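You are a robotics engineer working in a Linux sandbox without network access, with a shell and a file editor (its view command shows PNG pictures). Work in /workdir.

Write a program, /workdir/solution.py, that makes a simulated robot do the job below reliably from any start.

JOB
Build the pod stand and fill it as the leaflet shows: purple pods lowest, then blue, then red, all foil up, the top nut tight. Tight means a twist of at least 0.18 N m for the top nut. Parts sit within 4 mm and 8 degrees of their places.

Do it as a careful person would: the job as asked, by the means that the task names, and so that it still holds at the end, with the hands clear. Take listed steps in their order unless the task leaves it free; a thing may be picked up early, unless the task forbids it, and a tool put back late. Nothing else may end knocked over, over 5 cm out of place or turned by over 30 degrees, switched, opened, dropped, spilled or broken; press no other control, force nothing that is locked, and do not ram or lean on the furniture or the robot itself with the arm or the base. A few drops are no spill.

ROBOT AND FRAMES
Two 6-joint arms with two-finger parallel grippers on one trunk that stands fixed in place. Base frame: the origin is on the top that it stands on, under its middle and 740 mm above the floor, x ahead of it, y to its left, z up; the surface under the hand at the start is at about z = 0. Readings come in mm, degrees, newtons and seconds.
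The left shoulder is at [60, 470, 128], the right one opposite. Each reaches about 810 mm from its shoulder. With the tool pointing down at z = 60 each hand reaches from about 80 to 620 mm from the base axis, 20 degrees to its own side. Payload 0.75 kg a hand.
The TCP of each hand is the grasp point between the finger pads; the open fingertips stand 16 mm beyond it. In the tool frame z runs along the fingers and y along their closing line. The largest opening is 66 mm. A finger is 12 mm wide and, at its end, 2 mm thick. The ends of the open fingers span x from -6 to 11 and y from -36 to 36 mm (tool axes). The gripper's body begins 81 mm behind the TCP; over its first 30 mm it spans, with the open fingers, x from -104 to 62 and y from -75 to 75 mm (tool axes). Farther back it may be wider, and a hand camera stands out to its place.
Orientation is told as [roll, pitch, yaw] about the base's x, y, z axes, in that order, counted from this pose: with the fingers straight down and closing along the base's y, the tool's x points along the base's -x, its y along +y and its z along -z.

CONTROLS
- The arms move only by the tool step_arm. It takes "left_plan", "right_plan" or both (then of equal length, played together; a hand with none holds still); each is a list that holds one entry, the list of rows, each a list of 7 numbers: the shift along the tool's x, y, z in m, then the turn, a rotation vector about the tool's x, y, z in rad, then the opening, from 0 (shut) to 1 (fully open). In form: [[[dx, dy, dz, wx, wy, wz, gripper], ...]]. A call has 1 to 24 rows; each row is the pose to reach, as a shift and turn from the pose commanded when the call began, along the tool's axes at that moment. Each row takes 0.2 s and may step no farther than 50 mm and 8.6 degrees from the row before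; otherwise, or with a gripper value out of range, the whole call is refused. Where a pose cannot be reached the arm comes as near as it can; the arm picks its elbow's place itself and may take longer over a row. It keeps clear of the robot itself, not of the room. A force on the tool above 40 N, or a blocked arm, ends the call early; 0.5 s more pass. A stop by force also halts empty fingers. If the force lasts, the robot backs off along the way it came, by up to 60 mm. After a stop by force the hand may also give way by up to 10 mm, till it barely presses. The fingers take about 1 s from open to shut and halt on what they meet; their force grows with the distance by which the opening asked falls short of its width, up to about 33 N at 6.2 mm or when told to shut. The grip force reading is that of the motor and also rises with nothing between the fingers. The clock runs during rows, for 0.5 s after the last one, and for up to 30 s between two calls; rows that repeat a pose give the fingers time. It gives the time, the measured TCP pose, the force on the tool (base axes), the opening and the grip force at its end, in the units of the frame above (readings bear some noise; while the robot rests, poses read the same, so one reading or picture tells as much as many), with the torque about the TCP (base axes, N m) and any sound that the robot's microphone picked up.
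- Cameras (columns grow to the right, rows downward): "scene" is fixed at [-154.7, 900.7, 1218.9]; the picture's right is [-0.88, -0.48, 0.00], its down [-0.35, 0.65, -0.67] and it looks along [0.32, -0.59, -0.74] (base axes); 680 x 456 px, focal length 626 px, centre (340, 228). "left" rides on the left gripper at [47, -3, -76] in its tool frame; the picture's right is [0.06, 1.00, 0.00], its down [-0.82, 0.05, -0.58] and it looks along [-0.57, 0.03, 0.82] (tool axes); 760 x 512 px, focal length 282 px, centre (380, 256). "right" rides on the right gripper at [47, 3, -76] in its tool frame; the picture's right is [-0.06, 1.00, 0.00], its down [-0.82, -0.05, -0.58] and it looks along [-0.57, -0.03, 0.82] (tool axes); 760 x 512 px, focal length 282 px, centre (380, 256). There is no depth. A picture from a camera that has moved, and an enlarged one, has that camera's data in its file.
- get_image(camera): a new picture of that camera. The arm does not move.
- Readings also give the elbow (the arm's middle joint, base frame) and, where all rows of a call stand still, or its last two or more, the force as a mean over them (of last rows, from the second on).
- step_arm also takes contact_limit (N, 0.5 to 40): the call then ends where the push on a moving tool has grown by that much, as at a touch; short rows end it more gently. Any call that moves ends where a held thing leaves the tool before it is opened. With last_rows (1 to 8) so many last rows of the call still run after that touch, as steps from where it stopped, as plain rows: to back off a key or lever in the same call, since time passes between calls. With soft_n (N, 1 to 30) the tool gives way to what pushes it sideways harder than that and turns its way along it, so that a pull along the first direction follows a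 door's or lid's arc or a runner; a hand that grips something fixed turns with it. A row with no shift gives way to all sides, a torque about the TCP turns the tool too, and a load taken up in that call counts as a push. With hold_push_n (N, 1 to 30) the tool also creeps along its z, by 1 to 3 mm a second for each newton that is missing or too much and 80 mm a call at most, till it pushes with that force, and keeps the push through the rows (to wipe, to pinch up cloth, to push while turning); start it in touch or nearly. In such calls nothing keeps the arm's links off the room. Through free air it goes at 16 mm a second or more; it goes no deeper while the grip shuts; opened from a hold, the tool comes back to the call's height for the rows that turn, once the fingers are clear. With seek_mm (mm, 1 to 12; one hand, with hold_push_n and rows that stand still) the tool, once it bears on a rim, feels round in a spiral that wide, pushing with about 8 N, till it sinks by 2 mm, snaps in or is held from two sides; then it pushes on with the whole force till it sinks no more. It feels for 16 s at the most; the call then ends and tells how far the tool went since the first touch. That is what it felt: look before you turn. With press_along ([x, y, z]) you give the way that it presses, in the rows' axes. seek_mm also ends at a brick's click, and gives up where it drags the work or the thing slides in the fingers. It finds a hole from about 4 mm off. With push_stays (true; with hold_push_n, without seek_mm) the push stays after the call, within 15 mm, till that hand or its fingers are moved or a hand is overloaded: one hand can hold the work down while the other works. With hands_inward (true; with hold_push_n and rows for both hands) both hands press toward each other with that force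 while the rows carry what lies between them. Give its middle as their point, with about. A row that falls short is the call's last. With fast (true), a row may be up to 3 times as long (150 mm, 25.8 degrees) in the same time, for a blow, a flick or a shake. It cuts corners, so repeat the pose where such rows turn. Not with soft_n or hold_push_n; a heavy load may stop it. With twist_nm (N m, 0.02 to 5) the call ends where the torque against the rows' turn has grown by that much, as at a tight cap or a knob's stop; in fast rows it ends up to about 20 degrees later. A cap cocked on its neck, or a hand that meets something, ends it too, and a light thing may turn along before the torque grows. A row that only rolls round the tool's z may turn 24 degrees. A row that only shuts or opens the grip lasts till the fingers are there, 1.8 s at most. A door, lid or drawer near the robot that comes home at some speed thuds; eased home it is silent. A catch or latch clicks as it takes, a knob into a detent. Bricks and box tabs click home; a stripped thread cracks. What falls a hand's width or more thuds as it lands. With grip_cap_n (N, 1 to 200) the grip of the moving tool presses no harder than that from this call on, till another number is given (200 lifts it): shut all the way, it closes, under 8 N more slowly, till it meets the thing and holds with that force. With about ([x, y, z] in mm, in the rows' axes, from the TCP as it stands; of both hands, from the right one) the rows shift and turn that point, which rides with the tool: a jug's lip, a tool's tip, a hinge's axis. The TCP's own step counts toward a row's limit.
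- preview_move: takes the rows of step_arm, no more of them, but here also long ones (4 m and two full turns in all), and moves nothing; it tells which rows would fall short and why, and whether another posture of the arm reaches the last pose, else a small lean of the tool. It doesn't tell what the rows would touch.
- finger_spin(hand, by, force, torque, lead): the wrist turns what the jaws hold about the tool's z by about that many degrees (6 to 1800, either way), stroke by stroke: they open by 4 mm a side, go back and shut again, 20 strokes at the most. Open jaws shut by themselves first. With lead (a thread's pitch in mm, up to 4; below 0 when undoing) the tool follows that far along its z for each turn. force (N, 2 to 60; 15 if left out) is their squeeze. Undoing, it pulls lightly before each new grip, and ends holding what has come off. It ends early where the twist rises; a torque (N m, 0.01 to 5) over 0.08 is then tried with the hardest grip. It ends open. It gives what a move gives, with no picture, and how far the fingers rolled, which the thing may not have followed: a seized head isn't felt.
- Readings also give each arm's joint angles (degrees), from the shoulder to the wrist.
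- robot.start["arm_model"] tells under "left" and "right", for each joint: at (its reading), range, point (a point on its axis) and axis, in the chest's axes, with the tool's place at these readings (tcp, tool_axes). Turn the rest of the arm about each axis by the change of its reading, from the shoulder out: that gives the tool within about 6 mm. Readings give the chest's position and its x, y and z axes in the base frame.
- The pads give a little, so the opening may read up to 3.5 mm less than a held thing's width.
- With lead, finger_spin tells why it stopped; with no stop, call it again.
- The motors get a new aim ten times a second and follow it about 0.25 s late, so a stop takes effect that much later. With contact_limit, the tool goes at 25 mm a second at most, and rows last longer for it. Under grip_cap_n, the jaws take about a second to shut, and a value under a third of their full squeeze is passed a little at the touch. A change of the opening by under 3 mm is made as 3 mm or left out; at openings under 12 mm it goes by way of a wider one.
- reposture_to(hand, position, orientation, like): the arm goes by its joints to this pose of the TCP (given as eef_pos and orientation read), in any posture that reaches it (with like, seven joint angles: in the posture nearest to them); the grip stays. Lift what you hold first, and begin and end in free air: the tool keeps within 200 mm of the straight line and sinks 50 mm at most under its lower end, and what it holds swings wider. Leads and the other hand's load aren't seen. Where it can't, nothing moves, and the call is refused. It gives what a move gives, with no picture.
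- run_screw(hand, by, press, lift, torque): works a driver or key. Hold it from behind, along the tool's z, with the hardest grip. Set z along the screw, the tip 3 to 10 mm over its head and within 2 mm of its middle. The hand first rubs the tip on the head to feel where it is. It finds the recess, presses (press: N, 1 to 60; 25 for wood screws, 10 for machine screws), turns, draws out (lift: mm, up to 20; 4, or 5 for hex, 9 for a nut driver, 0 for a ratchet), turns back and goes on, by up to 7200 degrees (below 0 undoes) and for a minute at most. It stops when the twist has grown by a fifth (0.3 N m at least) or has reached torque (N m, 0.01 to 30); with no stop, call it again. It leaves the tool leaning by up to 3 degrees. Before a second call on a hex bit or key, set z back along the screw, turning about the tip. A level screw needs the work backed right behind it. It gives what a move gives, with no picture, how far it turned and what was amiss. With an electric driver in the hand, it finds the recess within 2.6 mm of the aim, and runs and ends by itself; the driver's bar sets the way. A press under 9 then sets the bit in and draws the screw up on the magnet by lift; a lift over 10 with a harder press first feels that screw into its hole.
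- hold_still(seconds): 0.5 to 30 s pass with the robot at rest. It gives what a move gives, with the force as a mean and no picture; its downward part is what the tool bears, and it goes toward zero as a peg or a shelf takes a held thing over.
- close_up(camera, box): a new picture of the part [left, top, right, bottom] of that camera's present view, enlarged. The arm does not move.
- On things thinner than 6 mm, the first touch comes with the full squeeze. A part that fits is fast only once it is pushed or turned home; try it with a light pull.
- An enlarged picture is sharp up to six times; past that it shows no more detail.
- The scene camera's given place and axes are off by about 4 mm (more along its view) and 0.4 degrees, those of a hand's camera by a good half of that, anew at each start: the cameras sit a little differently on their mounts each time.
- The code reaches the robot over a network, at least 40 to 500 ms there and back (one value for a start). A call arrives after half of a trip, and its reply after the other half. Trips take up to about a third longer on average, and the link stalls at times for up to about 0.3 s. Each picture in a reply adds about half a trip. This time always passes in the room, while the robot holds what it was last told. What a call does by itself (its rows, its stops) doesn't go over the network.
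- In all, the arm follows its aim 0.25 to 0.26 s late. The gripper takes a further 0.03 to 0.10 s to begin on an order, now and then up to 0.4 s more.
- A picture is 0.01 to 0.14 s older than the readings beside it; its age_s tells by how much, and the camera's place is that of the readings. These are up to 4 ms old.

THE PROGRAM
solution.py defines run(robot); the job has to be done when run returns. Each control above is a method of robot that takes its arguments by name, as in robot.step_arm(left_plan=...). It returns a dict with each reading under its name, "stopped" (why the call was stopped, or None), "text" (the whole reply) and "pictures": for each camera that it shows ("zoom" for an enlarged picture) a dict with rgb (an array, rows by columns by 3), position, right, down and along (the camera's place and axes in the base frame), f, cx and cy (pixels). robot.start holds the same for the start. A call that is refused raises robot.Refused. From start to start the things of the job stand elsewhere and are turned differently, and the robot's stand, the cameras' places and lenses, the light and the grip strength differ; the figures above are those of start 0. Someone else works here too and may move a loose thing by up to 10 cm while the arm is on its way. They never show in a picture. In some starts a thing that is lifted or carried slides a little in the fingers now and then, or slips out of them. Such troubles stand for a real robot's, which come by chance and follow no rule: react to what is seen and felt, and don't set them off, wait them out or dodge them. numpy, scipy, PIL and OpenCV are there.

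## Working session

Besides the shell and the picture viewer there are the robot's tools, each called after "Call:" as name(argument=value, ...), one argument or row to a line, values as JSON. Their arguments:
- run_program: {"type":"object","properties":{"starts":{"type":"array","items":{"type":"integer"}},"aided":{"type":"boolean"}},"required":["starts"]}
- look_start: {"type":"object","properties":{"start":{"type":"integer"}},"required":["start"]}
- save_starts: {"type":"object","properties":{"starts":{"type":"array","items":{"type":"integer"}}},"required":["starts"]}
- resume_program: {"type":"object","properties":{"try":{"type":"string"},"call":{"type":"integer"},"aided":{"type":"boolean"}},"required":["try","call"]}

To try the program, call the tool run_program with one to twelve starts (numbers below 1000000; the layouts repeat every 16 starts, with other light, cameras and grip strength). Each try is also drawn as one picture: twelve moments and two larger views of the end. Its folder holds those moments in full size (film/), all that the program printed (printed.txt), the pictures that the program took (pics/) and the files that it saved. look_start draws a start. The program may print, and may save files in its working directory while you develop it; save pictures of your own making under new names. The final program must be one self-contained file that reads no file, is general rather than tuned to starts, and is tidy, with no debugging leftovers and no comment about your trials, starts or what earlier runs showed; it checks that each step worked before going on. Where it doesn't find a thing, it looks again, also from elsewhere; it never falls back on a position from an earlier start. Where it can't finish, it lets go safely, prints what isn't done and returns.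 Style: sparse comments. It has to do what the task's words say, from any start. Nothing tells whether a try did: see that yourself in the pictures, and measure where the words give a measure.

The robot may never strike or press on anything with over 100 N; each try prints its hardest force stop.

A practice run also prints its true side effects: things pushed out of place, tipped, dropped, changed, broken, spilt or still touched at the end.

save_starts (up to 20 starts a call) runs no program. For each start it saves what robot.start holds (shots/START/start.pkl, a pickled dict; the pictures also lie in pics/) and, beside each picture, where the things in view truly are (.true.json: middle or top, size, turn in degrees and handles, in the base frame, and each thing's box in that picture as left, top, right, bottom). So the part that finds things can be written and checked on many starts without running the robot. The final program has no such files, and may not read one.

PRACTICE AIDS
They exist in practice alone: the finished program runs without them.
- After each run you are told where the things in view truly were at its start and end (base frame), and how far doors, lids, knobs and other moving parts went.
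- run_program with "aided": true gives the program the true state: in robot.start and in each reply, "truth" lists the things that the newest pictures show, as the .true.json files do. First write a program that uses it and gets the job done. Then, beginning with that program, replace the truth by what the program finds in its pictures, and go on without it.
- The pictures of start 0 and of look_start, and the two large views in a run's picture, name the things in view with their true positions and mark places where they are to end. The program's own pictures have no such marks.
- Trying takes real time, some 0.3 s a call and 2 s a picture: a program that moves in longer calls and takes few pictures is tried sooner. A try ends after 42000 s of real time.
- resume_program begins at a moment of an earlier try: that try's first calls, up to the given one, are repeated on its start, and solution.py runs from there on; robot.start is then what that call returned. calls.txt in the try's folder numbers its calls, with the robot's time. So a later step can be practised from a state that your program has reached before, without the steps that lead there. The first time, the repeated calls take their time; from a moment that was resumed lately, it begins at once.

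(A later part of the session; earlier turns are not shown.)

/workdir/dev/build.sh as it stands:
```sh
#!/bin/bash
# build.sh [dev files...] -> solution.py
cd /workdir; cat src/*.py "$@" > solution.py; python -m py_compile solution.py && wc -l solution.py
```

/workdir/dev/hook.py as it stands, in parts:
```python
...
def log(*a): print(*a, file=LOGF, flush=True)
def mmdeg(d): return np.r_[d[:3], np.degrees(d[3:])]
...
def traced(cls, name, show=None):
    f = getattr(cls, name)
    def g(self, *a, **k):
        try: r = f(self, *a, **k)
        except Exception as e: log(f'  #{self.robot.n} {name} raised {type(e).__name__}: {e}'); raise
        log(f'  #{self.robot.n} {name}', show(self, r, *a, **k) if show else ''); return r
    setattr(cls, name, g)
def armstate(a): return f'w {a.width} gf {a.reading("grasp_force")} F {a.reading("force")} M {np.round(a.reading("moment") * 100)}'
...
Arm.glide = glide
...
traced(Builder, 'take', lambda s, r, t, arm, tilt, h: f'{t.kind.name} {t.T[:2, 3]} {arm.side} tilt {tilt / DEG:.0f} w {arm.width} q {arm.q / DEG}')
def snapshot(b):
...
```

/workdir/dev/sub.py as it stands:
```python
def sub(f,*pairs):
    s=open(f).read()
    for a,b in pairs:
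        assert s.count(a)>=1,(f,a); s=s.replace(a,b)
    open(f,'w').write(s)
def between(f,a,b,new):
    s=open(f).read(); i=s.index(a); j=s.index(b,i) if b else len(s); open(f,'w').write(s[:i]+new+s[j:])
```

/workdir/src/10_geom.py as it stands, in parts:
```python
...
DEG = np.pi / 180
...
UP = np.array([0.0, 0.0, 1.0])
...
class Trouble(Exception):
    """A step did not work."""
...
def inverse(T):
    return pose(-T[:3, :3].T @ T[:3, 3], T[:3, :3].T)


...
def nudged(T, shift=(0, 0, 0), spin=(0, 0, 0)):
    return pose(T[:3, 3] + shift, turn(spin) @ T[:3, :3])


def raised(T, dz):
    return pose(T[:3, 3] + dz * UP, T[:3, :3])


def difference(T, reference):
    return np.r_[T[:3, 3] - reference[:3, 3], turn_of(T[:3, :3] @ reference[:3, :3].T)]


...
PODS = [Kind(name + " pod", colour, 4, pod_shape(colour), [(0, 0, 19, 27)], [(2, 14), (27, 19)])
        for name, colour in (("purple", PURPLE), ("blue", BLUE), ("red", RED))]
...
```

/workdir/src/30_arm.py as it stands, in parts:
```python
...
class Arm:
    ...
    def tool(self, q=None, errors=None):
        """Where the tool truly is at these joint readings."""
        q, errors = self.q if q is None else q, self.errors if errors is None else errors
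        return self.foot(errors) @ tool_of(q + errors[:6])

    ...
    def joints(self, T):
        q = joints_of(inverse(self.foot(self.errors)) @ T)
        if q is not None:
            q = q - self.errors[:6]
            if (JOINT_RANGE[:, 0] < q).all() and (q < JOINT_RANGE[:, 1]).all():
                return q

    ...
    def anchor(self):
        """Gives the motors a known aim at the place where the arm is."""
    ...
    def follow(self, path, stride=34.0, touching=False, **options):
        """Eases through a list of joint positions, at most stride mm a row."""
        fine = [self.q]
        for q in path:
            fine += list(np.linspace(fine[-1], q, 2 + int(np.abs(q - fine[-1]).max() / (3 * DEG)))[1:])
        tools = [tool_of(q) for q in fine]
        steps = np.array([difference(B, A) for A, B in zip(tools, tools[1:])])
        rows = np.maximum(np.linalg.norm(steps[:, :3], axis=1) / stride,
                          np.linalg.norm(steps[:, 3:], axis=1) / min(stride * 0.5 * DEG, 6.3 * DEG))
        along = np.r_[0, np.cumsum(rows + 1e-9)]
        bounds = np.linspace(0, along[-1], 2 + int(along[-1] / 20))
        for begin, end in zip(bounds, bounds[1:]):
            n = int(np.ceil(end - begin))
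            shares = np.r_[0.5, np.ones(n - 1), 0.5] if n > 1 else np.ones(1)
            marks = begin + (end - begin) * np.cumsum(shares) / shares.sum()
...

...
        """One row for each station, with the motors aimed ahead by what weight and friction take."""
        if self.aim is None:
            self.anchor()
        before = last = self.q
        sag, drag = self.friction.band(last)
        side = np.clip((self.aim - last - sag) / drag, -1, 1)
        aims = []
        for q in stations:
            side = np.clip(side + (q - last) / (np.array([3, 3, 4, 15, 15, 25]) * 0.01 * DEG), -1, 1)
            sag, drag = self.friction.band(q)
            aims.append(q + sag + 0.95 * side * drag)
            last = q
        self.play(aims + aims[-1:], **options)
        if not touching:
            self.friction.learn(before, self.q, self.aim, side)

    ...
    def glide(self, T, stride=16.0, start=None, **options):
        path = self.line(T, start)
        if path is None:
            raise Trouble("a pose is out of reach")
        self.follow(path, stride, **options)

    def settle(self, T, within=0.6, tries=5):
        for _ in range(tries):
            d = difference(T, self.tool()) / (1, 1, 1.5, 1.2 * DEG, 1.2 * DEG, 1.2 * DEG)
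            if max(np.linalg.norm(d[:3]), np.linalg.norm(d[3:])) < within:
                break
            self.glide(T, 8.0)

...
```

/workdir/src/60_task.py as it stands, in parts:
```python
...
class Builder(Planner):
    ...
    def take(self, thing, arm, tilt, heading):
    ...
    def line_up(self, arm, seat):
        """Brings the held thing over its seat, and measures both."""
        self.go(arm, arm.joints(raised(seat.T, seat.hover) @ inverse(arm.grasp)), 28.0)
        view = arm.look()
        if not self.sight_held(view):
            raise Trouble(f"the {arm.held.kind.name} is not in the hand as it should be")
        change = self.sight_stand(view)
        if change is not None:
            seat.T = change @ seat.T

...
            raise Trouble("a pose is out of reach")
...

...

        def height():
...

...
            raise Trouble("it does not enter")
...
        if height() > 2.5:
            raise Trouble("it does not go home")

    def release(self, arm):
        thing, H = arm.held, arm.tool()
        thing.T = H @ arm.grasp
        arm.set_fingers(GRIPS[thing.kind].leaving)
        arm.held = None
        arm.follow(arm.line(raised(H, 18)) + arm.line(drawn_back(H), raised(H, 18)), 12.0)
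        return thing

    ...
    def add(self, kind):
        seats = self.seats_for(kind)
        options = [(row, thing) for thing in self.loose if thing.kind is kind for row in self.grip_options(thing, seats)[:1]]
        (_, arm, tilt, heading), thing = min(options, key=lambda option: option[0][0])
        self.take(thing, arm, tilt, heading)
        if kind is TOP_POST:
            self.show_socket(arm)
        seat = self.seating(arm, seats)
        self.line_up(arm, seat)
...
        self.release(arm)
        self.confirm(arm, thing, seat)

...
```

```bash
cd /workdir && grep 'RES\|!#\|Error\|Trouble' $(ls -d runs/*/ | tail -1)log.txt | head -40 | cut -c1-300
```

```text
    !#59 step_arm stopped in row 2 (left hand): it sank and bears again, or is held from two sides; the commanded pose is now the measured one ['the left tool went since the first touch: [-0.3, 0.7, -27.7]', 'stopped in row 2 (left hand): it sank and bears again, or is held from two sides; the comma
RES seek 0 0 [ -1.7 -29.4] [ 0.3  0.7 -0.5] w 31.7 gf 31.1 F [ 0.5 -0.8  4.8] M [  8.  53. -18.] 9
    !#70 step_arm None ['the left tool went since the first touch: [-2.0, 2.4, -0.4]']
RES seek 0 0 [ -4.1 -29.4] [-1.9  2.1  2.6] w 31.4 gf 32.3 F [ 1.5  3.8 11. ] M [-18.  14.   5.] 20
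    !#81 step_arm None ['the left tool went since the first touch: [-7.1, 8.6, 0.8]']
RES seek 1.3 4 [-1.  -0.3] [-6.4  8.1  4.2] w 31.7 gf 31.8 F [-0.8 -0.5 12.1] M [-21.  -8.   2.] 12
    !#90 step_arm stopped in row 2 (left hand): it sank and bears again, or is held from two sides; the commanded pose is now the measured one ['the left tool went since the first touch: [-4.7, 3.3, -11.1]', 'stopped in row 2 (left hand): it sank and bears again, or is held from two sides; the comma
RES seek 2.5 0 [  0.6 -10.5] [-0.8  0.6  0. ] w 31.4 gf 31.5 F [ 0.2 -1.4 -0.2] M [ 2.  6. -6.] 11
    !#99 step_arm None ['the left tool went since the first touch: [-0.9, 0.4, 0.0]']
RES seek 2.5 6 [-1.6 -1.6] [-1.2  0.7  7.1] w 31.4 gf 31.8 F [ 1.7  5.5 10.4] M [  6.  -9. -14.] 18
    !#110 step_arm None ['the left tool went since the first touch: [-1.1, 0.6, -1.0]']
RES seek 3.5 0 [ -0.7 -29.7] [-1.6  0.9  0.9] w 31.4 gf 31.4 F [ 3.  4. 10.] M [  4. -16.  17.] 21
RES circle 0 0 [-3.3 -7.7] [ 0.2  0.3 -0. ] w 31.4 gf 31.8 F [ 4.3 -8.2 -2.1] M [ 7.  5. -3.] 6
RES circle 0 0 [-1.5 -7.2] [ 0.5  0.3 -0.1] w 31.4 gf 31.2 F [ 5.4 -7.9 -0.8] M [ 9.  6. -5.] 7
RES circle 1.3 4 [-0.9 -6.6] [-0.9  0.2  4. ] w 31.4 gf 31.7 F [ 3.5 -4.3 -4.5] M [-11.  -4. -12.] 7
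RES circle 2.5 0 [-0.5 -7.1] [ 0.4 -0.1 -0.1] w 31.4 gf 31.3 F [ 4.9 -6.8 -1.3] M [ 8.  2. -3.] 6
RES circle 2.5 6 [ 0.3  0.8  0.7 -6.5] [ 1.1 -2.5  5.7] w 31.4 gf 31.6 F [ 4.9 -7.  -3.1] M [  2.   9. -30.] 17
RES circle 3.5 0 [ 0.4 -5.7] [-0.4 -0.3  0.4] w 31.4 gf 31.2 F [ 3.5 -4.3 -1. ] M [-8. -2. -4.] 7
RES light 0 0 [-6.7] [-0.1  0.4  0.1] w 31.4 gf 31.0 F [1.9 0.1 2.1] M [ 9.  7. -4.] 5
RES light 0 0 [-7.1] [0.3 0.1 0.2] w 31.4 gf 31.7 F [-0.1  1.4  2.1] M [ 6.  6. -5.] 5
RES light 1.3 4 [-1.4 -5. ] [-1.1  1.4  3.8] w 31.4 gf 31.2 F [0.5 0.2 2.9] M [14.  9. -3.] 10
RES light 2.5 0 [-5.2] [-0.6  0.3  0. ] w 31.4 gf 31.6 F [0.  1.8 1.5] M [-4.  0.  1.] 5
RES light 2.5 6 [-0.4 -1.3 -0.9 -5.9] [0.5 0.5 5.7] w 31.4 gf 31.4 F [ 0.9 -3.6  2.4] M [  8.  15. -21.] 20
RES light 3.5 0 [-2.  -3.6 -4.   0.7] [-0.5 -0.9  0. ] w 31.4 gf 31.3 F [ 5.2 -8.1  1. ] M [-8. -2. -4.] 20
```

```bash
cd /workdir
python - <<'EOF'
exec(open('dev/sub.py').read())
between('src/60_task.py','    def lower(self','    def release(','''    def rub(self, arm, T, radius, twist, sink):
        """Circles and twists the held thing a little about the pose T while it is pressed down by sink mm."""
        stations = []
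        for k in range(1, 19):
            a, size = k * 36 * DEG, min(k, 18 - k, 3) / 3
            shift = np.r_[size * radius * np.cos(a), size * radius * np.sin(a), -sink * min(0.3 + k / 16, 1)]
            stations.append(arm.joints(nudged(T, shift, UP * size * twist * np.sin(1.5 * a)) @ inverse(arm.grasp)))
        if any(q is None for q in stations):
            raise Trouble("a pose is out of reach")
        arm.lead(stations, touching=True)

    def lower(self, arm, seat):
        back = inverse(arm.grasp)

        def height():
            return (arm.tool() @ arm.grasp)[2, 3] - seat.T[2, 3]

        entry = raised(seat.T, seat.depth)
        arm.glide(raised(entry, 5) @ back, 8.0)
        arm.settle(raised(entry, 3.5) @ back, 0.8, 4)
        if arm.held.kind in PODS:
            arm.glide(raised(entry, -8) @ back, 3.0, touching=True)
        for radius, twist in ((1.5, 2), (2.5, 3), (4, 5)):
            if height() > seat.depth - 4.5:
                self.rub(arm, entry, radius, twist * DEG, 7)
        if height() > seat.depth - 4:
            raise Trouble("it does not enter")
        arm.glide(raised(seat.T, -1 if arm.held.kind in PODS else -3) @ back, 5.0, touching=True)
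        for radius, sink in ((1, 5), (1.5, 9)):
            if height() > 1.8:
                self.rub(arm, seat.T, radius, 1.5 * DEG, sink)
        if height() > 2.5:
            raise Trouble("it does not go home")

''')
sub('src/60_task.py',("        return seat.T @ inverse(arm.grasp)\n",""),("; returns the tool pose at which it will sit.",", and measures both."),
("H = self.line_up(arm, seat)\n        self.lower(arm, H, seat.depth)","self.line_up(arm, seat)\n        self.lower(arm, seat)"))
sub('src/30_arm.py',("self._lead([np.array([np.interp(m, along, c) for c in np.transpose(fine)]) for m in marks], touching, options)","stations = [np.array([np.interp(m, along, c) for c in np.transpose(fine)]) for m in marks]\n            self.lead(stations, touching, **options)"),
("def _lead(self, stations, touching, options):\n","def lead(self, stations, touching=False, **options):\n        \"\"\"One row for each station, with the motors aimed ahead by what weight and friction take.\"\"\"\n        if self.aim is None:\n            self.anchor()\n"),
("        if self.aim is None:\n            self.anchor()\n        fine","        fine"))
sub('dev/hook.py',("traced(Builder, 'take'","traced(Builder, 'rub', lambda s, r, arm, T, rad, *a: f'r {rad} {mmdeg(difference(arm.tool() @ arm.grasp, T))} ' + armstate(arm))\ntraced(Builder, 'take'"))
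EOF
cat > dev/l.sh <<'EOF'
#!/bin/bash
# l.sh [run dir or n-th from last] : compact log
d=$1; [ -z "$d" ] && d=$(ls -d /workdir/runs/*/ | tail -1) || d=/workdir/runs/$1/
grep -v '^  File\|^    [a-z~]*[ .(~^]\|settle' $d/log.txt | sed 's/  */ /g; s/\[ /[/g' | cut -c1-${W:-150}
EOF
chmod +x dev/l.sh; dev/build.sh dev/hook.py
```

```text
1388 solution.py
```

Call:
run_program(
  starts=[0],
  aided=true,
)

```text
start 0: the program ran to its end; ended at 238 s after 130 calls; force stops 0; side effects: none; picture: runs/018_start0/film.png
truly, at the start (base frame, mm): pod tier middle [366.0, 185.0, 7.0], turned -3.0 degrees; ristretto coffee pod middle [265.0, -115.0, 14.0], turned 4.0 degrees; ristretto coffee pod middle [193.0, -80.0, 14.0], turned 123.0 degrees; ristretto coffee pod middle [479.0, -211.0, 14.0], turned -130.0 degrees; ristretto coffee pod middle [168.0, -348.0, 14.0], turned 158.0 degrees; post middle [387.0, -189.0, 37.0], turned 75.0 degrees; pod tier middle [303.0, 347.0, 7.0], turned -97.0 degrees; lungo coffee pod middle [331.0, -92.0, 14.0], turned 9.0 degrees; lungo coffee pod middle [418.0, -348.0, 14.0], turned -103.0 degrees; lungo coffee pod middle [206.0, -247.0, 14.0], turned 91.0 degrees; lungo coffee pod middle [229.0, -451.0, 14.0], turned -118.0 degrees; post middle [501.0, 61.0, 37.0], turned 17.0 degrees; pod tier middle [562.0, 245.0, 7.0], turned -73.0 degrees; decaf coffee pod middle [494.0, -293.0, 14.0], turned 30.0 degrees; decaf coffee pod middle [486.0, -404.0, 14.0], turned 140.0 degrees; decaf coffee pod middle [279.0, -177.0, 14.0], turned -3.0 degrees
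truly, at the end (base frame, mm): pod tier middle [366.0, 185.0, 7.0], turned -3.0 degrees; ristretto coffee pod middle [346.0, -29.0, 34.0], turned 19.0 degrees; ristretto coffee pod middle [345.0, 67.0, 34.0], turned 140.0 degrees; ristretto coffee pod middle [393.0, 20.0, 34.0], turned -116.0 degrees; ristretto coffee pod middle [168.0, -348.0, 14.0], turned 158.0 degrees; post middle [387.0, -189.0, 37.0], turned 75.0 degrees; pod tier middle [303.0, 347.0, 7.0], turned -97.0 degrees; lungo coffee pod middle [331.0, -92.0, 14.0], turned 9.0 degrees; lungo coffee pod middle [418.0, -348.0, 14.0], turned -103.0 degrees; lungo coffee pod middle [206.0, -247.0, 14.0], turned 91.0 degrees; lungo coffee pod middle [229.0, -451.0, 14.0], turned -118.0 degrees; post middle [501.0, 61.0, 37.0], turned 17.0 degrees; pod tier middle [345.0, 20.0, 23.0], turned -90.0 degrees; decaf coffee pod middle [494.0, -293.0, 14.0], turned 30.0 degrees; decaf coffee pod middle [486.0, -404.0, 14.0], turned 140.0 degrees; decaf coffee pod middle [279.0, -177.0, 14.0], turned -3.0 degrees
FAILED 5 Trouble the fingers missed the purple pod
```

```bash
cd /workdir && dev/l.sh | grep -v set_fingers | head -75
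```

```text
== tier #40 t 56.7
 fit#43 sight tier good 0.65 seen 0.94 size 1406 d [-2.1 -1.3 0.5 0. 0. 0. ]
 #48 take tier [555.3 247.4] left tilt 19 w 32.4 q [-23.4 28.3 81.1 -2.6 50.3 4.2]
 fit#52 sight_held tier good 0.63 seen 0.67 size 1849 d [-0.8 1.5 0.3 0.1 0.2 0.1]
 fit#52 sight_stand stand good 0.94 seen 0.24 size 293 d [-0.6 1.2 0.5 -0. -0. 1.1]
 #56 rub r 1.5 [0.5 -0.1 -7.3 -0.1 -0.1 0.1] w 32.2 gf 31.8 F [3.2 -7. 0. ] M [19. 6. 5.]
 #57 touch [0.3 -0.1 4.2 -0.1 -0.1 0.1] w 32.2 gf 31.9 F [-0.6 1.5 11.1] M [39. 63. -14.]
 fit#61 confirm tier good 0.67 seen 0.91 size 1356 d [0.2 -0.2 0.9 -0. 0.1 0.3]
== purple pod #61 t 122.6
 fit#63 sight purple pod good 0.77 seen 1.00 size 324 d [0. -0. 0.2 -0. -0. 0. ]
 #69 take purple pod [258.6 -113. ] left tilt 26 w 37.2 q [-70.6 38.4 62. -1.4 52. -0.7]
 fit#71 sight_held purple pod good 0.92 seen 0.98 size 484 d [0. 0.5 1.2 0.2 0.1 -0. ]
 fit#71 sight_stand stand good 0.70 seen 0.51 size 1591 d [-0.1 -0.1 1.2 0.1 0. -0.1]
 #76 touch [0.2 -0.5 0.7 -0.1 -0.1 -0.2] w 37.2 gf 7.2 F [1.2 -0.9 2.2] M [14. 3. -4.]
 #77 touch [0.5 -0.5 1.1 -0.1 -0.1 -0.2] w 37.2 gf 6.6 F [-0.6 -1.4 2.6] M [13. 3. -4.]
 fit#81 confirm purple pod good 0.96 seen 0.72 size 242 d [0.6 -1.1 -0.4 1.1 0.8 -0. ]
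== purple pod #81 t 155.8
 fit#83 sight purple pod good 0.80 seen 1.00 size 307 d [-0. -0. 0.3 0.2 0.1 -0. ]
 #88 take purple pod [186.4 -77.9] left tilt 19 w 37.2 q [-77.1 31.3 72.8 0.9 55.5 -6.7]
 fit#91 sight_held purple pod good 0.90 seen 0.96 size 461 d [-0.3 1.3 1.6 0.4 0.3 0. ]
 fit#91 sight_stand stand good 0.86 seen 0.47 size 1110 d [0.1 -0.5 0.8 0.2 0. -0.1]
 #94 touch [0.5 0.1 1. -0. -0.2 0.4] w 37.2 gf 7.5 F [1.8 -0.6 2.7] M [9. 10. -9.]
 #95 touch [0.7 -0.1 1.7 -0. -0.1 0.3] w 37.2 gf 7.1 F [0.1 -0.5 4.9] M [14. 3. 6.]
 fit#99 confirm purple pod good 0.99 seen 0.72 size 234 d [0.1 -0.2 0.4 0.4 1. -0. ]
== purple pod #99 t 184.9
 fit#102 sight purple pod good 0.80 seen 1.00 size 318 d [-0.2 -0.1 0.1 -0.3 0.3 -0. ]
 #107 take purple pod [473.8 -210.1] right tilt 19 w 37.2 q [30.7 17.2 96.1 5.4 45.4 -14.2]
 fit#109 sight_held purple pod good 0.88 seen 1.00 size 498 d [-0.5 -0.8 1.2 -1.5 1. -0. ]
 fit#109 sight_stand stand good 0.71 seen 0.60 size 1856 d [-0.6 -1.6 0.7 -0.1 -0. -0.4]
 #114 touch [0.3 0.1 1. 0. -0.3 0.2] w 37.2 gf 5.4 F [0.7 0. 2. ] M [-12. 3. -8.]
 #115 touch [-0.1 0.2 1.8 -0.1 0. 0.2] w 37.2 gf 5.8 F [0.4 -1.2 4.3] M [-8. 4. 6.]
 fit#119 confirm purple pod good 0.99 seen 0.71 size 243 d [0.3 0.5 -0.2 -0.8 0.5 -0. ]
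== purple pod #119 t 216.8
 fit#121 sight purple pod good 0.77 seen 1.00 size 310 d [0.1 -0.1 0.6 -0.4 -0.4 0. ]
 !#122 step_arm None ["right hand out of reach, approached as far as the arm can: row 4 (row 4: the arm would meet the robot's body; short by 7.0 mm a
 !#125 step_arm None ["right hand out of reach, approached as far as the arm can: row 3 (row 3: the arm would meet the robot's body; short by 6.0 mm a
 !#127 step_arm None ["right hand out of reach, approached as far as the arm can: row 4 (row 4: the arm would meet the robot's body; short by 3.0 mm a
 !#128 step_arm None ["right hand out of reach, approached as far as the arm can: row 5 (row 5: the arm would meet the robot's body; short by 5.0 mm a
 #130 take raised Trouble: the fingers missed the purple pod
Traceback (most recent call last):
<run_path>.Trouble: the fingers missed the purple pod
```

```bash
cd /workdir && ls . src dev && wc -l src/*.py && cat src/10_geom.py
```

```text
.:
__pycache__
dev
pics
runs
shots
solution.py
src
start0

dev:
a6.py
a6b.py
a7.py
a7b.py
all.py
build.sh
cal1.py
cal2.py
cal3.py
col.py
cov.py
d1.py
e1.py
e2.py
e3.py
e4.py
e5.py
e6.py
e7.py
e8.py
fr.py
fr2.py
hook.py
kin0.py
l.sh
lib0.py
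m1.py
m2.py
meas.py
mont.py
p1.py
shape0.py
sub.py
tv.py
x1.py

src:
10_geom.py
20_vision.py
30_arm.py
40_world.py
50_plan.py
60_task.py
  301 src/10_geom.py
  242 src/20_vision.py
  198 src/30_arm.py
  268 src/40_world.py
   96 src/50_plan.py
  197 src/60_task.py
 1302 total
"""Builds the pod stand and fills it, guided by the two hand cameras.

Lengths are in mm, angles in rad, poses are 4x4 matrices in the base frame.
"""
import cv2
import numpy as np
from scipy.ndimage import gaussian_filter1d
from scipy.spatial import ConvexHull
from scipy.spatial.distance import cdist
from scipy.spatial.transform import Rotation

DEG = np.pi / 180
QUARTER = np.pi / 2
UP = np.array([0.0, 0.0, 1.0])
TOOL_DOWN = np.diag([-1.0, 1.0, -1.0])


class Trouble(Exception):
    """A step did not work."""


# ---------------------------------------------------------------- geometry

def unit(v):
    return v / np.maximum(np.linalg.norm(v, axis=-1, keepdims=True), 1e-12)


def ry(a):
    c, s = np.cos(a), np.sin(a)
    return np.array([[c, 0, s], [0, 1, 0], [-s, 0, c]])


def rz(a):
    c, s = np.cos(a), np.sin(a)
    return np.array([[c, -s, 0], [s, c, 0], [0, 0, 1]])


def turn(vector):
    return cv2.Rodrigues(np.array(vector, float))[0]


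def turn_of(R):
    return Rotation.from_matrix(R).as_rotvec()


def pose(p=(0, 0, 0), R=None):
    T = np.eye(4)
    T[:3, 3] = p
    if R is not None:
        T[:3, :3] = R
    return T


def inverse(T):
    return pose(-T[:3, :3].T @ T[:3, 3], T[:3, :3].T)


def carry(T, points):
    return np.asarray(points, float) @ T[:3, :3].T + T[:3, 3]


def nudged(T, shift=(0, 0, 0), spin=(0, 0, 0)):
    return pose(T[:3, 3] + shift, turn(spin) @ T[:3, :3])


def raised(T, dz):
    return pose(T[:3, 3] + dz * UP, T[:3, :3])


def difference(T, reference):
    return np.r_[T[:3, 3] - reference[:3, 3], turn_of(T[:3, :3] @ reference[:3, :3].T)]


def apart(A, B):
    return float(np.hypot(*(A[:2, 3] - B[:2, 3])))


def wrap(a, period=2 * np.pi):
    return (a + period / 2) % period - period / 2


def yaw_of(T):
    return np.arctan2(T[1, 0] - T[0, 1], T[0, 0] + T[1, 1])


def lean_of(T):
    return np.arccos(np.clip(T[2, 2], -1, 1))


def standing(x, y, z=0.0, yaw=0.0):
    return pose((x, y, z), rz(yaw))


def hand_pose(p, heading, tilt):
    """Fingers close level and point down, leaning by tilt towards the heading."""
    return pose(p, rz(heading) @ ry(-tilt) @ TOOL_DOWN)


def spread(shift, spin, axes=None):
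    """Covariance of a pose from its standard deviations along and about three axes."""
    B = np.kron(np.eye(2), np.eye(3) if axes is None else axes)
    return B @ np.diag(np.r_[np.ones(3) * shift, np.ones(3) * spin] ** 2) @ B.T


# ---------------------------------------------------------------- shapes

class Shape:
    """The edges that a thing shows and the convex solids that hide what is behind it."""

    def __init__(self):
        self.solids, self.corners, self.cones, self.edges = [], [], [], []
        self.table = None
        self.middle, self.radius = np.zeros(3), 0.0

    def hull(self, points):
        points = np.array(points, float)
        planes = np.unique(ConvexHull(points).equations.round(4), axis=0)
        middle = points.mean(0)
        radius = np.linalg.norm(points - middle, axis=1).max()
        self.solids.append((planes[:, :3], -planes[:, 3] - 0.06, middle, radius))
        self.corners.append(points)
        corners = np.vstack(self.corners)
        self.middle = (corners.min(0) + corners.max(0)) / 2
        self.radius = np.linalg.norm(corners - self.middle, axis=1).max()
        return self

    def _edge(self, points, tangents, face_a, face_b, length, crease, colour):
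        n = len(points)
        vectors = [np.broadcast_to(v, (n, 3)) for v in (points, tangents, face_a, face_b)]
        self.edges.append(np.column_stack(vectors + [np.full(n, v) for v in (length, crease, colour)]))

    def _line(self, a, b, face_a, face_b, crease, colour):
        length = np.linalg.norm(b - a)
        n = max(2, int(length / 1.5))
        points = a + (np.arange(1, n + 1) / (n + 1))[:, None] * (b - a)
        self._edge(points, unit(b - a), face_a, face_b, length / n, crease, colour)

    def lathe(self, profile, colour, at=(0, 0), creases=(), skip=()):
        """A round body; the profile (radius, z) runs from the foot up the outside and inwards."""
        profile = np.array(profile, float)
        origin = np.array([at[0], at[1], 0.0])
        along = unit(np.diff(profile, axis=0))
        normals = np.c_[along[:, 1], -along[:, 0]]
        for i in range(1, len(profile) - 1):
            r, z = profile[i]
            if i not in skip and (along[i - 1] @ normals[i] > 0 or i in creases):
                n = int(24 + 2 * r)
                out = ring(1, 0, n)
                a, b = (k[0] * out + k[1] * UP for k in normals[i - 1:i + 1])
                self._edge(origin + ring(r, z, n), np.cross(UP, out), a, b, 2 * np.pi * r / n, i in creases, colour)
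        for (r0, z0), (r1, z1) in zip(profile, profile[1:]):
            if z1 > z0:
                self.hull(origin + np.vstack([ring(r0, z0, 24), ring(r1, z1, 24)]))
            if z1 > z0 + 3.5:
                self.cones.append((origin, r0, z0, r1, z1, colour))
        return self

    def block(self, levels, colour, at=(0, 0), yaw=0.0, creases=()):
        """A four-sided body; levels are (half length, half width, z) from the foot up."""
        T = standing(at[0], at[1], 0, yaw)
        rims = [carry(T, [(a, -b, z), (a, b, z), (-a, b, z), (-a, -b, z)]) for a, b, z in levels]
        sides = [unit(np.cross(np.roll(A, -1, 0) - A, B - A)) for A, B in zip(rims, rims[1:])]
        faces = [np.tile(-UP, (4, 1))] + sides + [np.tile(UP, (4, 1))]
        for k in range(4):
            self._line(rims[0][k], rims[1][k], sides[0][k], sides[0][k - 1], False, colour)
            for i, rim in enumerate(rims):
                self._line(rim[k - 1], rim[k], faces[i][k - 1], faces[i + 1][k - 1], i in creases, colour)
        return self.hull(np.vstack(rims))

    def square_hole(self, half, z, face):
        for k in range(4):
            a, b = carry(standing(0, 0, z, k * QUARTER), [(half, -half, 0), (half, half, 0)])
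            self._line(a, b, face, face, True, PLAIN)
        return self

    def outline(self, eye):
        """Rows of (point, tangent, outward direction, length, colour) that can be seen from eye."""
        if self.table is None:
            self.table = np.vstack(self.edges)
        t = self.table
        front_a, front_b = (((eye - t[:, :3]) * t[:, k:k + 3]).sum(1) > 0 for k in (6, 9))
        rim = front_a != front_b
        rows = np.column_stack([t[:, :6], t[:, 6:9] + t[:, 9:12], t[:, 12], np.where(rim, t[:, 14], PLAIN)])
        rows = [rows[rim | (front_a & (t[:, 13] > 0))]]
        for origin, r0, z0, r1, z1, colour in self.cones:
            v = eye - origin
            k = (r0 + (r1 - r0) * (v[2] - z0) / (z1 - z0)) / max(np.hypot(v[0], v[1]), 1e-6)
            n = int((z1 - z0) / 1.5)
            for side in (-1, 1) if abs(k) < 1 else ():
                out = rz(np.arctan2(v[1], v[0]) + side * np.arccos(k))[:, 0]
                a, b = origin + r0 * out + z0 * UP, origin + r1 * out + z1 * UP
                points = a + (np.arange(1, n + 1) / (n + 1))[:, None] * (b - a)
                rows.append(np.column_stack([points, np.tile(np.r_[unit(b - a), out, 1.5, colour], (n, 1))]))
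        rows = np.vstack(rows)
        return rows[~self.hides(eye, rows[:, :3])]

    def hides(self, eye, points):
        hidden = np.zeros(len(points), bool)
        rays = points - eye
        directions = unit(rays)
        for normals, offsets, middle, radius in self.solids:
            w = middle - eye
            near = np.flatnonzero((w @ w - (directions @ w) ** 2 < radius ** 2) & ~hidden)
            if len(near):
                rate = rays[near] @ normals.T
                t = (offsets - normals @ eye) / np.where(np.abs(rate) < 1e-9, 1e-9, rate)
                hidden[near] = np.where(rate < 0, t, 0).max(1) < np.where(rate >= 0, t, 1).min(1)
        return hidden


class Assembly:
    """Several things that are fitted to a picture as one."""

    def __init__(self, members):
        self.shape, self.members = self, members
        middles = np.array([carry(T, shape.middle) for shape, T in members])
        self.middle = middles.mean(0)
        self.radius = (np.linalg.norm(middles - self.middle, axis=1) + [shape.radius for shape, _ in members]).max()

    def outline(self, eye):
        parts = []
        for shape, T in self.members:
            rows = shape.outline(carry(inverse(T), eye))
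            turned = [rows[:, k:k + 3] @ T[:3, :3].T for k in (3, 6)]
            parts.append(np.column_stack([carry(T, rows[:, :3]), *turned, rows[:, 9:]]))
        rows = np.vstack(parts)
        for shape, T in self.members:
            rows = rows[~shape.hides(carry(inverse(T), eye), carry(inverse(T), rows[:, :3]))]
        return rows


def ring(radius, z, n):
    a = (np.arange(n) + 0.5) * 2 * np.pi / n
    return np.c_[radius * np.cos(a), radius * np.sin(a), np.full(n, float(z))]


PLAIN, PURPLE, BLUE, RED, GREEN, WOOD, BRASS, DARK = range(8)
CUPS = [48 * rz(k * QUARTER)[:, 0] for k in range(4)]


def with_peg(shape, z):
    return shape.block([(7, 7, z), (7, 7, z + 28.5), (5.5, 5.5, z + 30)], PLAIN, creases=(1, 2))


def pod_shape(colour):
    return Shape().lathe([(0, 0), (14.1, 0), (17.4, 25.8), (19, 25.8), (19, 27), (0, 27)], colour)


def tier_shape():
    shape = Shape().lathe([(0, 0), (16, 0), (16, 14), (0, 14)], GREEN).square_hole(7.3, 14, UP)
    cup = [(0, 0), (19, 0), (20, 1), (20, 12.8), (19.3, 13.5), (17.2, 13.5), (16.3, 12.5), (16.3, 4)]
    for k, at in enumerate(CUPS):
        shape.lathe(cup, GREEN, at, creases=(6,))
        shape.block([(8, 7, 0), (8, 7, 9)], GREEN, at * 22 / 48, k * QUARTER)
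    return shape


def post_body():
    return Shape().lathe([(0, 0), (14, 0), (14, 44), (0, 44)], WOOD).square_hole(7.3, 0, -UP)


def top_post_shape():
    shape = post_body().lathe([(0, 44), (4.8, 44), (4.8, 59), (0, 59)], BRASS)
    return shape.lathe([(0, 59), (3.8, 59), (3.8, 72.3), (3.1, 73), (0, 73)], PLAIN)


class Kind:
    def __init__(self, name, colour, count, shape, drums, sections, square=False):
        self.name, self.colour, self.count, self.shape, self.square = name, colour, count, shape, square
        self.drums = np.array(drums, float)  # upright cylinders (x, y, radius, top) that enclose it
        self.sections = [(z, [(0, 0, r)] if r else self.drums[:, :3]) for z, r in sections]
        self.height = self.drums[:, 3].max()
        self.radius = (np.hypot(self.drums[:, 0], self.drums[:, 1]) + self.drums[:, 2]).max()


PODS = [Kind(name + " pod", colour, 4, pod_shape(colour), [(0, 0, 19, 27)], [(2, 14), (27, 19)])
        for name, colour in (("purple", PURPLE), ("blue", BLUE), ("red", RED))]
BASE = Kind("base", DARK, 1, with_peg(Shape().lathe([(0, 0), (68, 0), (68, 13), (65, 16), (0, 16)], DARK), 16),
            [(0, 0, 68, 16), (0, 0, 10, 46)], [(10, 68)], True)
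TIER = Kind("tier", GREEN, 3, tier_shape(), [(0, 0, 16, 14)] + [(c[0], c[1], 20, 14) for c in CUPS], [(8, None)], True)
POST = Kind("post", WOOD, 2, with_peg(post_body(), 44), [(0, 0, 14, 44), (0, 0, 10, 74)], [(2, 14), (34, 14)], True)
TOP_POST = Kind("top post", WOOD, 1, top_post_shape(), [(0, 0, 14, 44), (0, 0, 5, 73)], [(2, 14), (34, 14)])
LID = Kind("lid", GREEN, 1, Shape().lathe([(0, 0), (68, 0), (68, 3), (16, 3), (16, 15), (5.5, 15), (5.5, 0)],
                                          GREEN, creases=(5,)), [(0, 0, 68, 3), (0, 0, 16, 15)], [(2, 68)])
NUT = Kind("nut", BRASS, 1, Shape().lathe([(0, 0), (9, 0), (9, 14), (12.4, 14), (12.4, 22.4), (9.7, 25.4), (0, 25.4)],
                                          BRASS), [(0, 0, 12.5, 25.4)], [(2, 9), (19, 12.4)])
SOCKET = Kind("socket", WOOD, 0, Shape().lathe([(0, 0), (14, 0), (14, 3)], WOOD).square_hole(7.3, 0, -UP),
              [(0, 0, 14, 3)], [], True)
KINDS = [BASE, TIER, LID, POST, TOP_POST, NUT] + PODS


def finger_shape(width):
    """Both fingers and their carriages in the tool frame, a little oversize."""
    blade = [(x * a, y, z) for x in (-1, 1) for a, y, z in
             ((8, 0, 17.5), (8, 4, 17.5), (16, 25, -25), (19, 0, -58), (19, 37, -58))]
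    carriage = [(x, y, z) for x in (-30, 30) for y in (0, 50) for z in (-50, -81)]
    shape = Shape()
    for side in (-1, 1):
        for points in (blade, carriage):
            shape.hull((np.array(points) + (0, width / 2 + 0.5, 0)) * (1, side, 1))
    return shape
```

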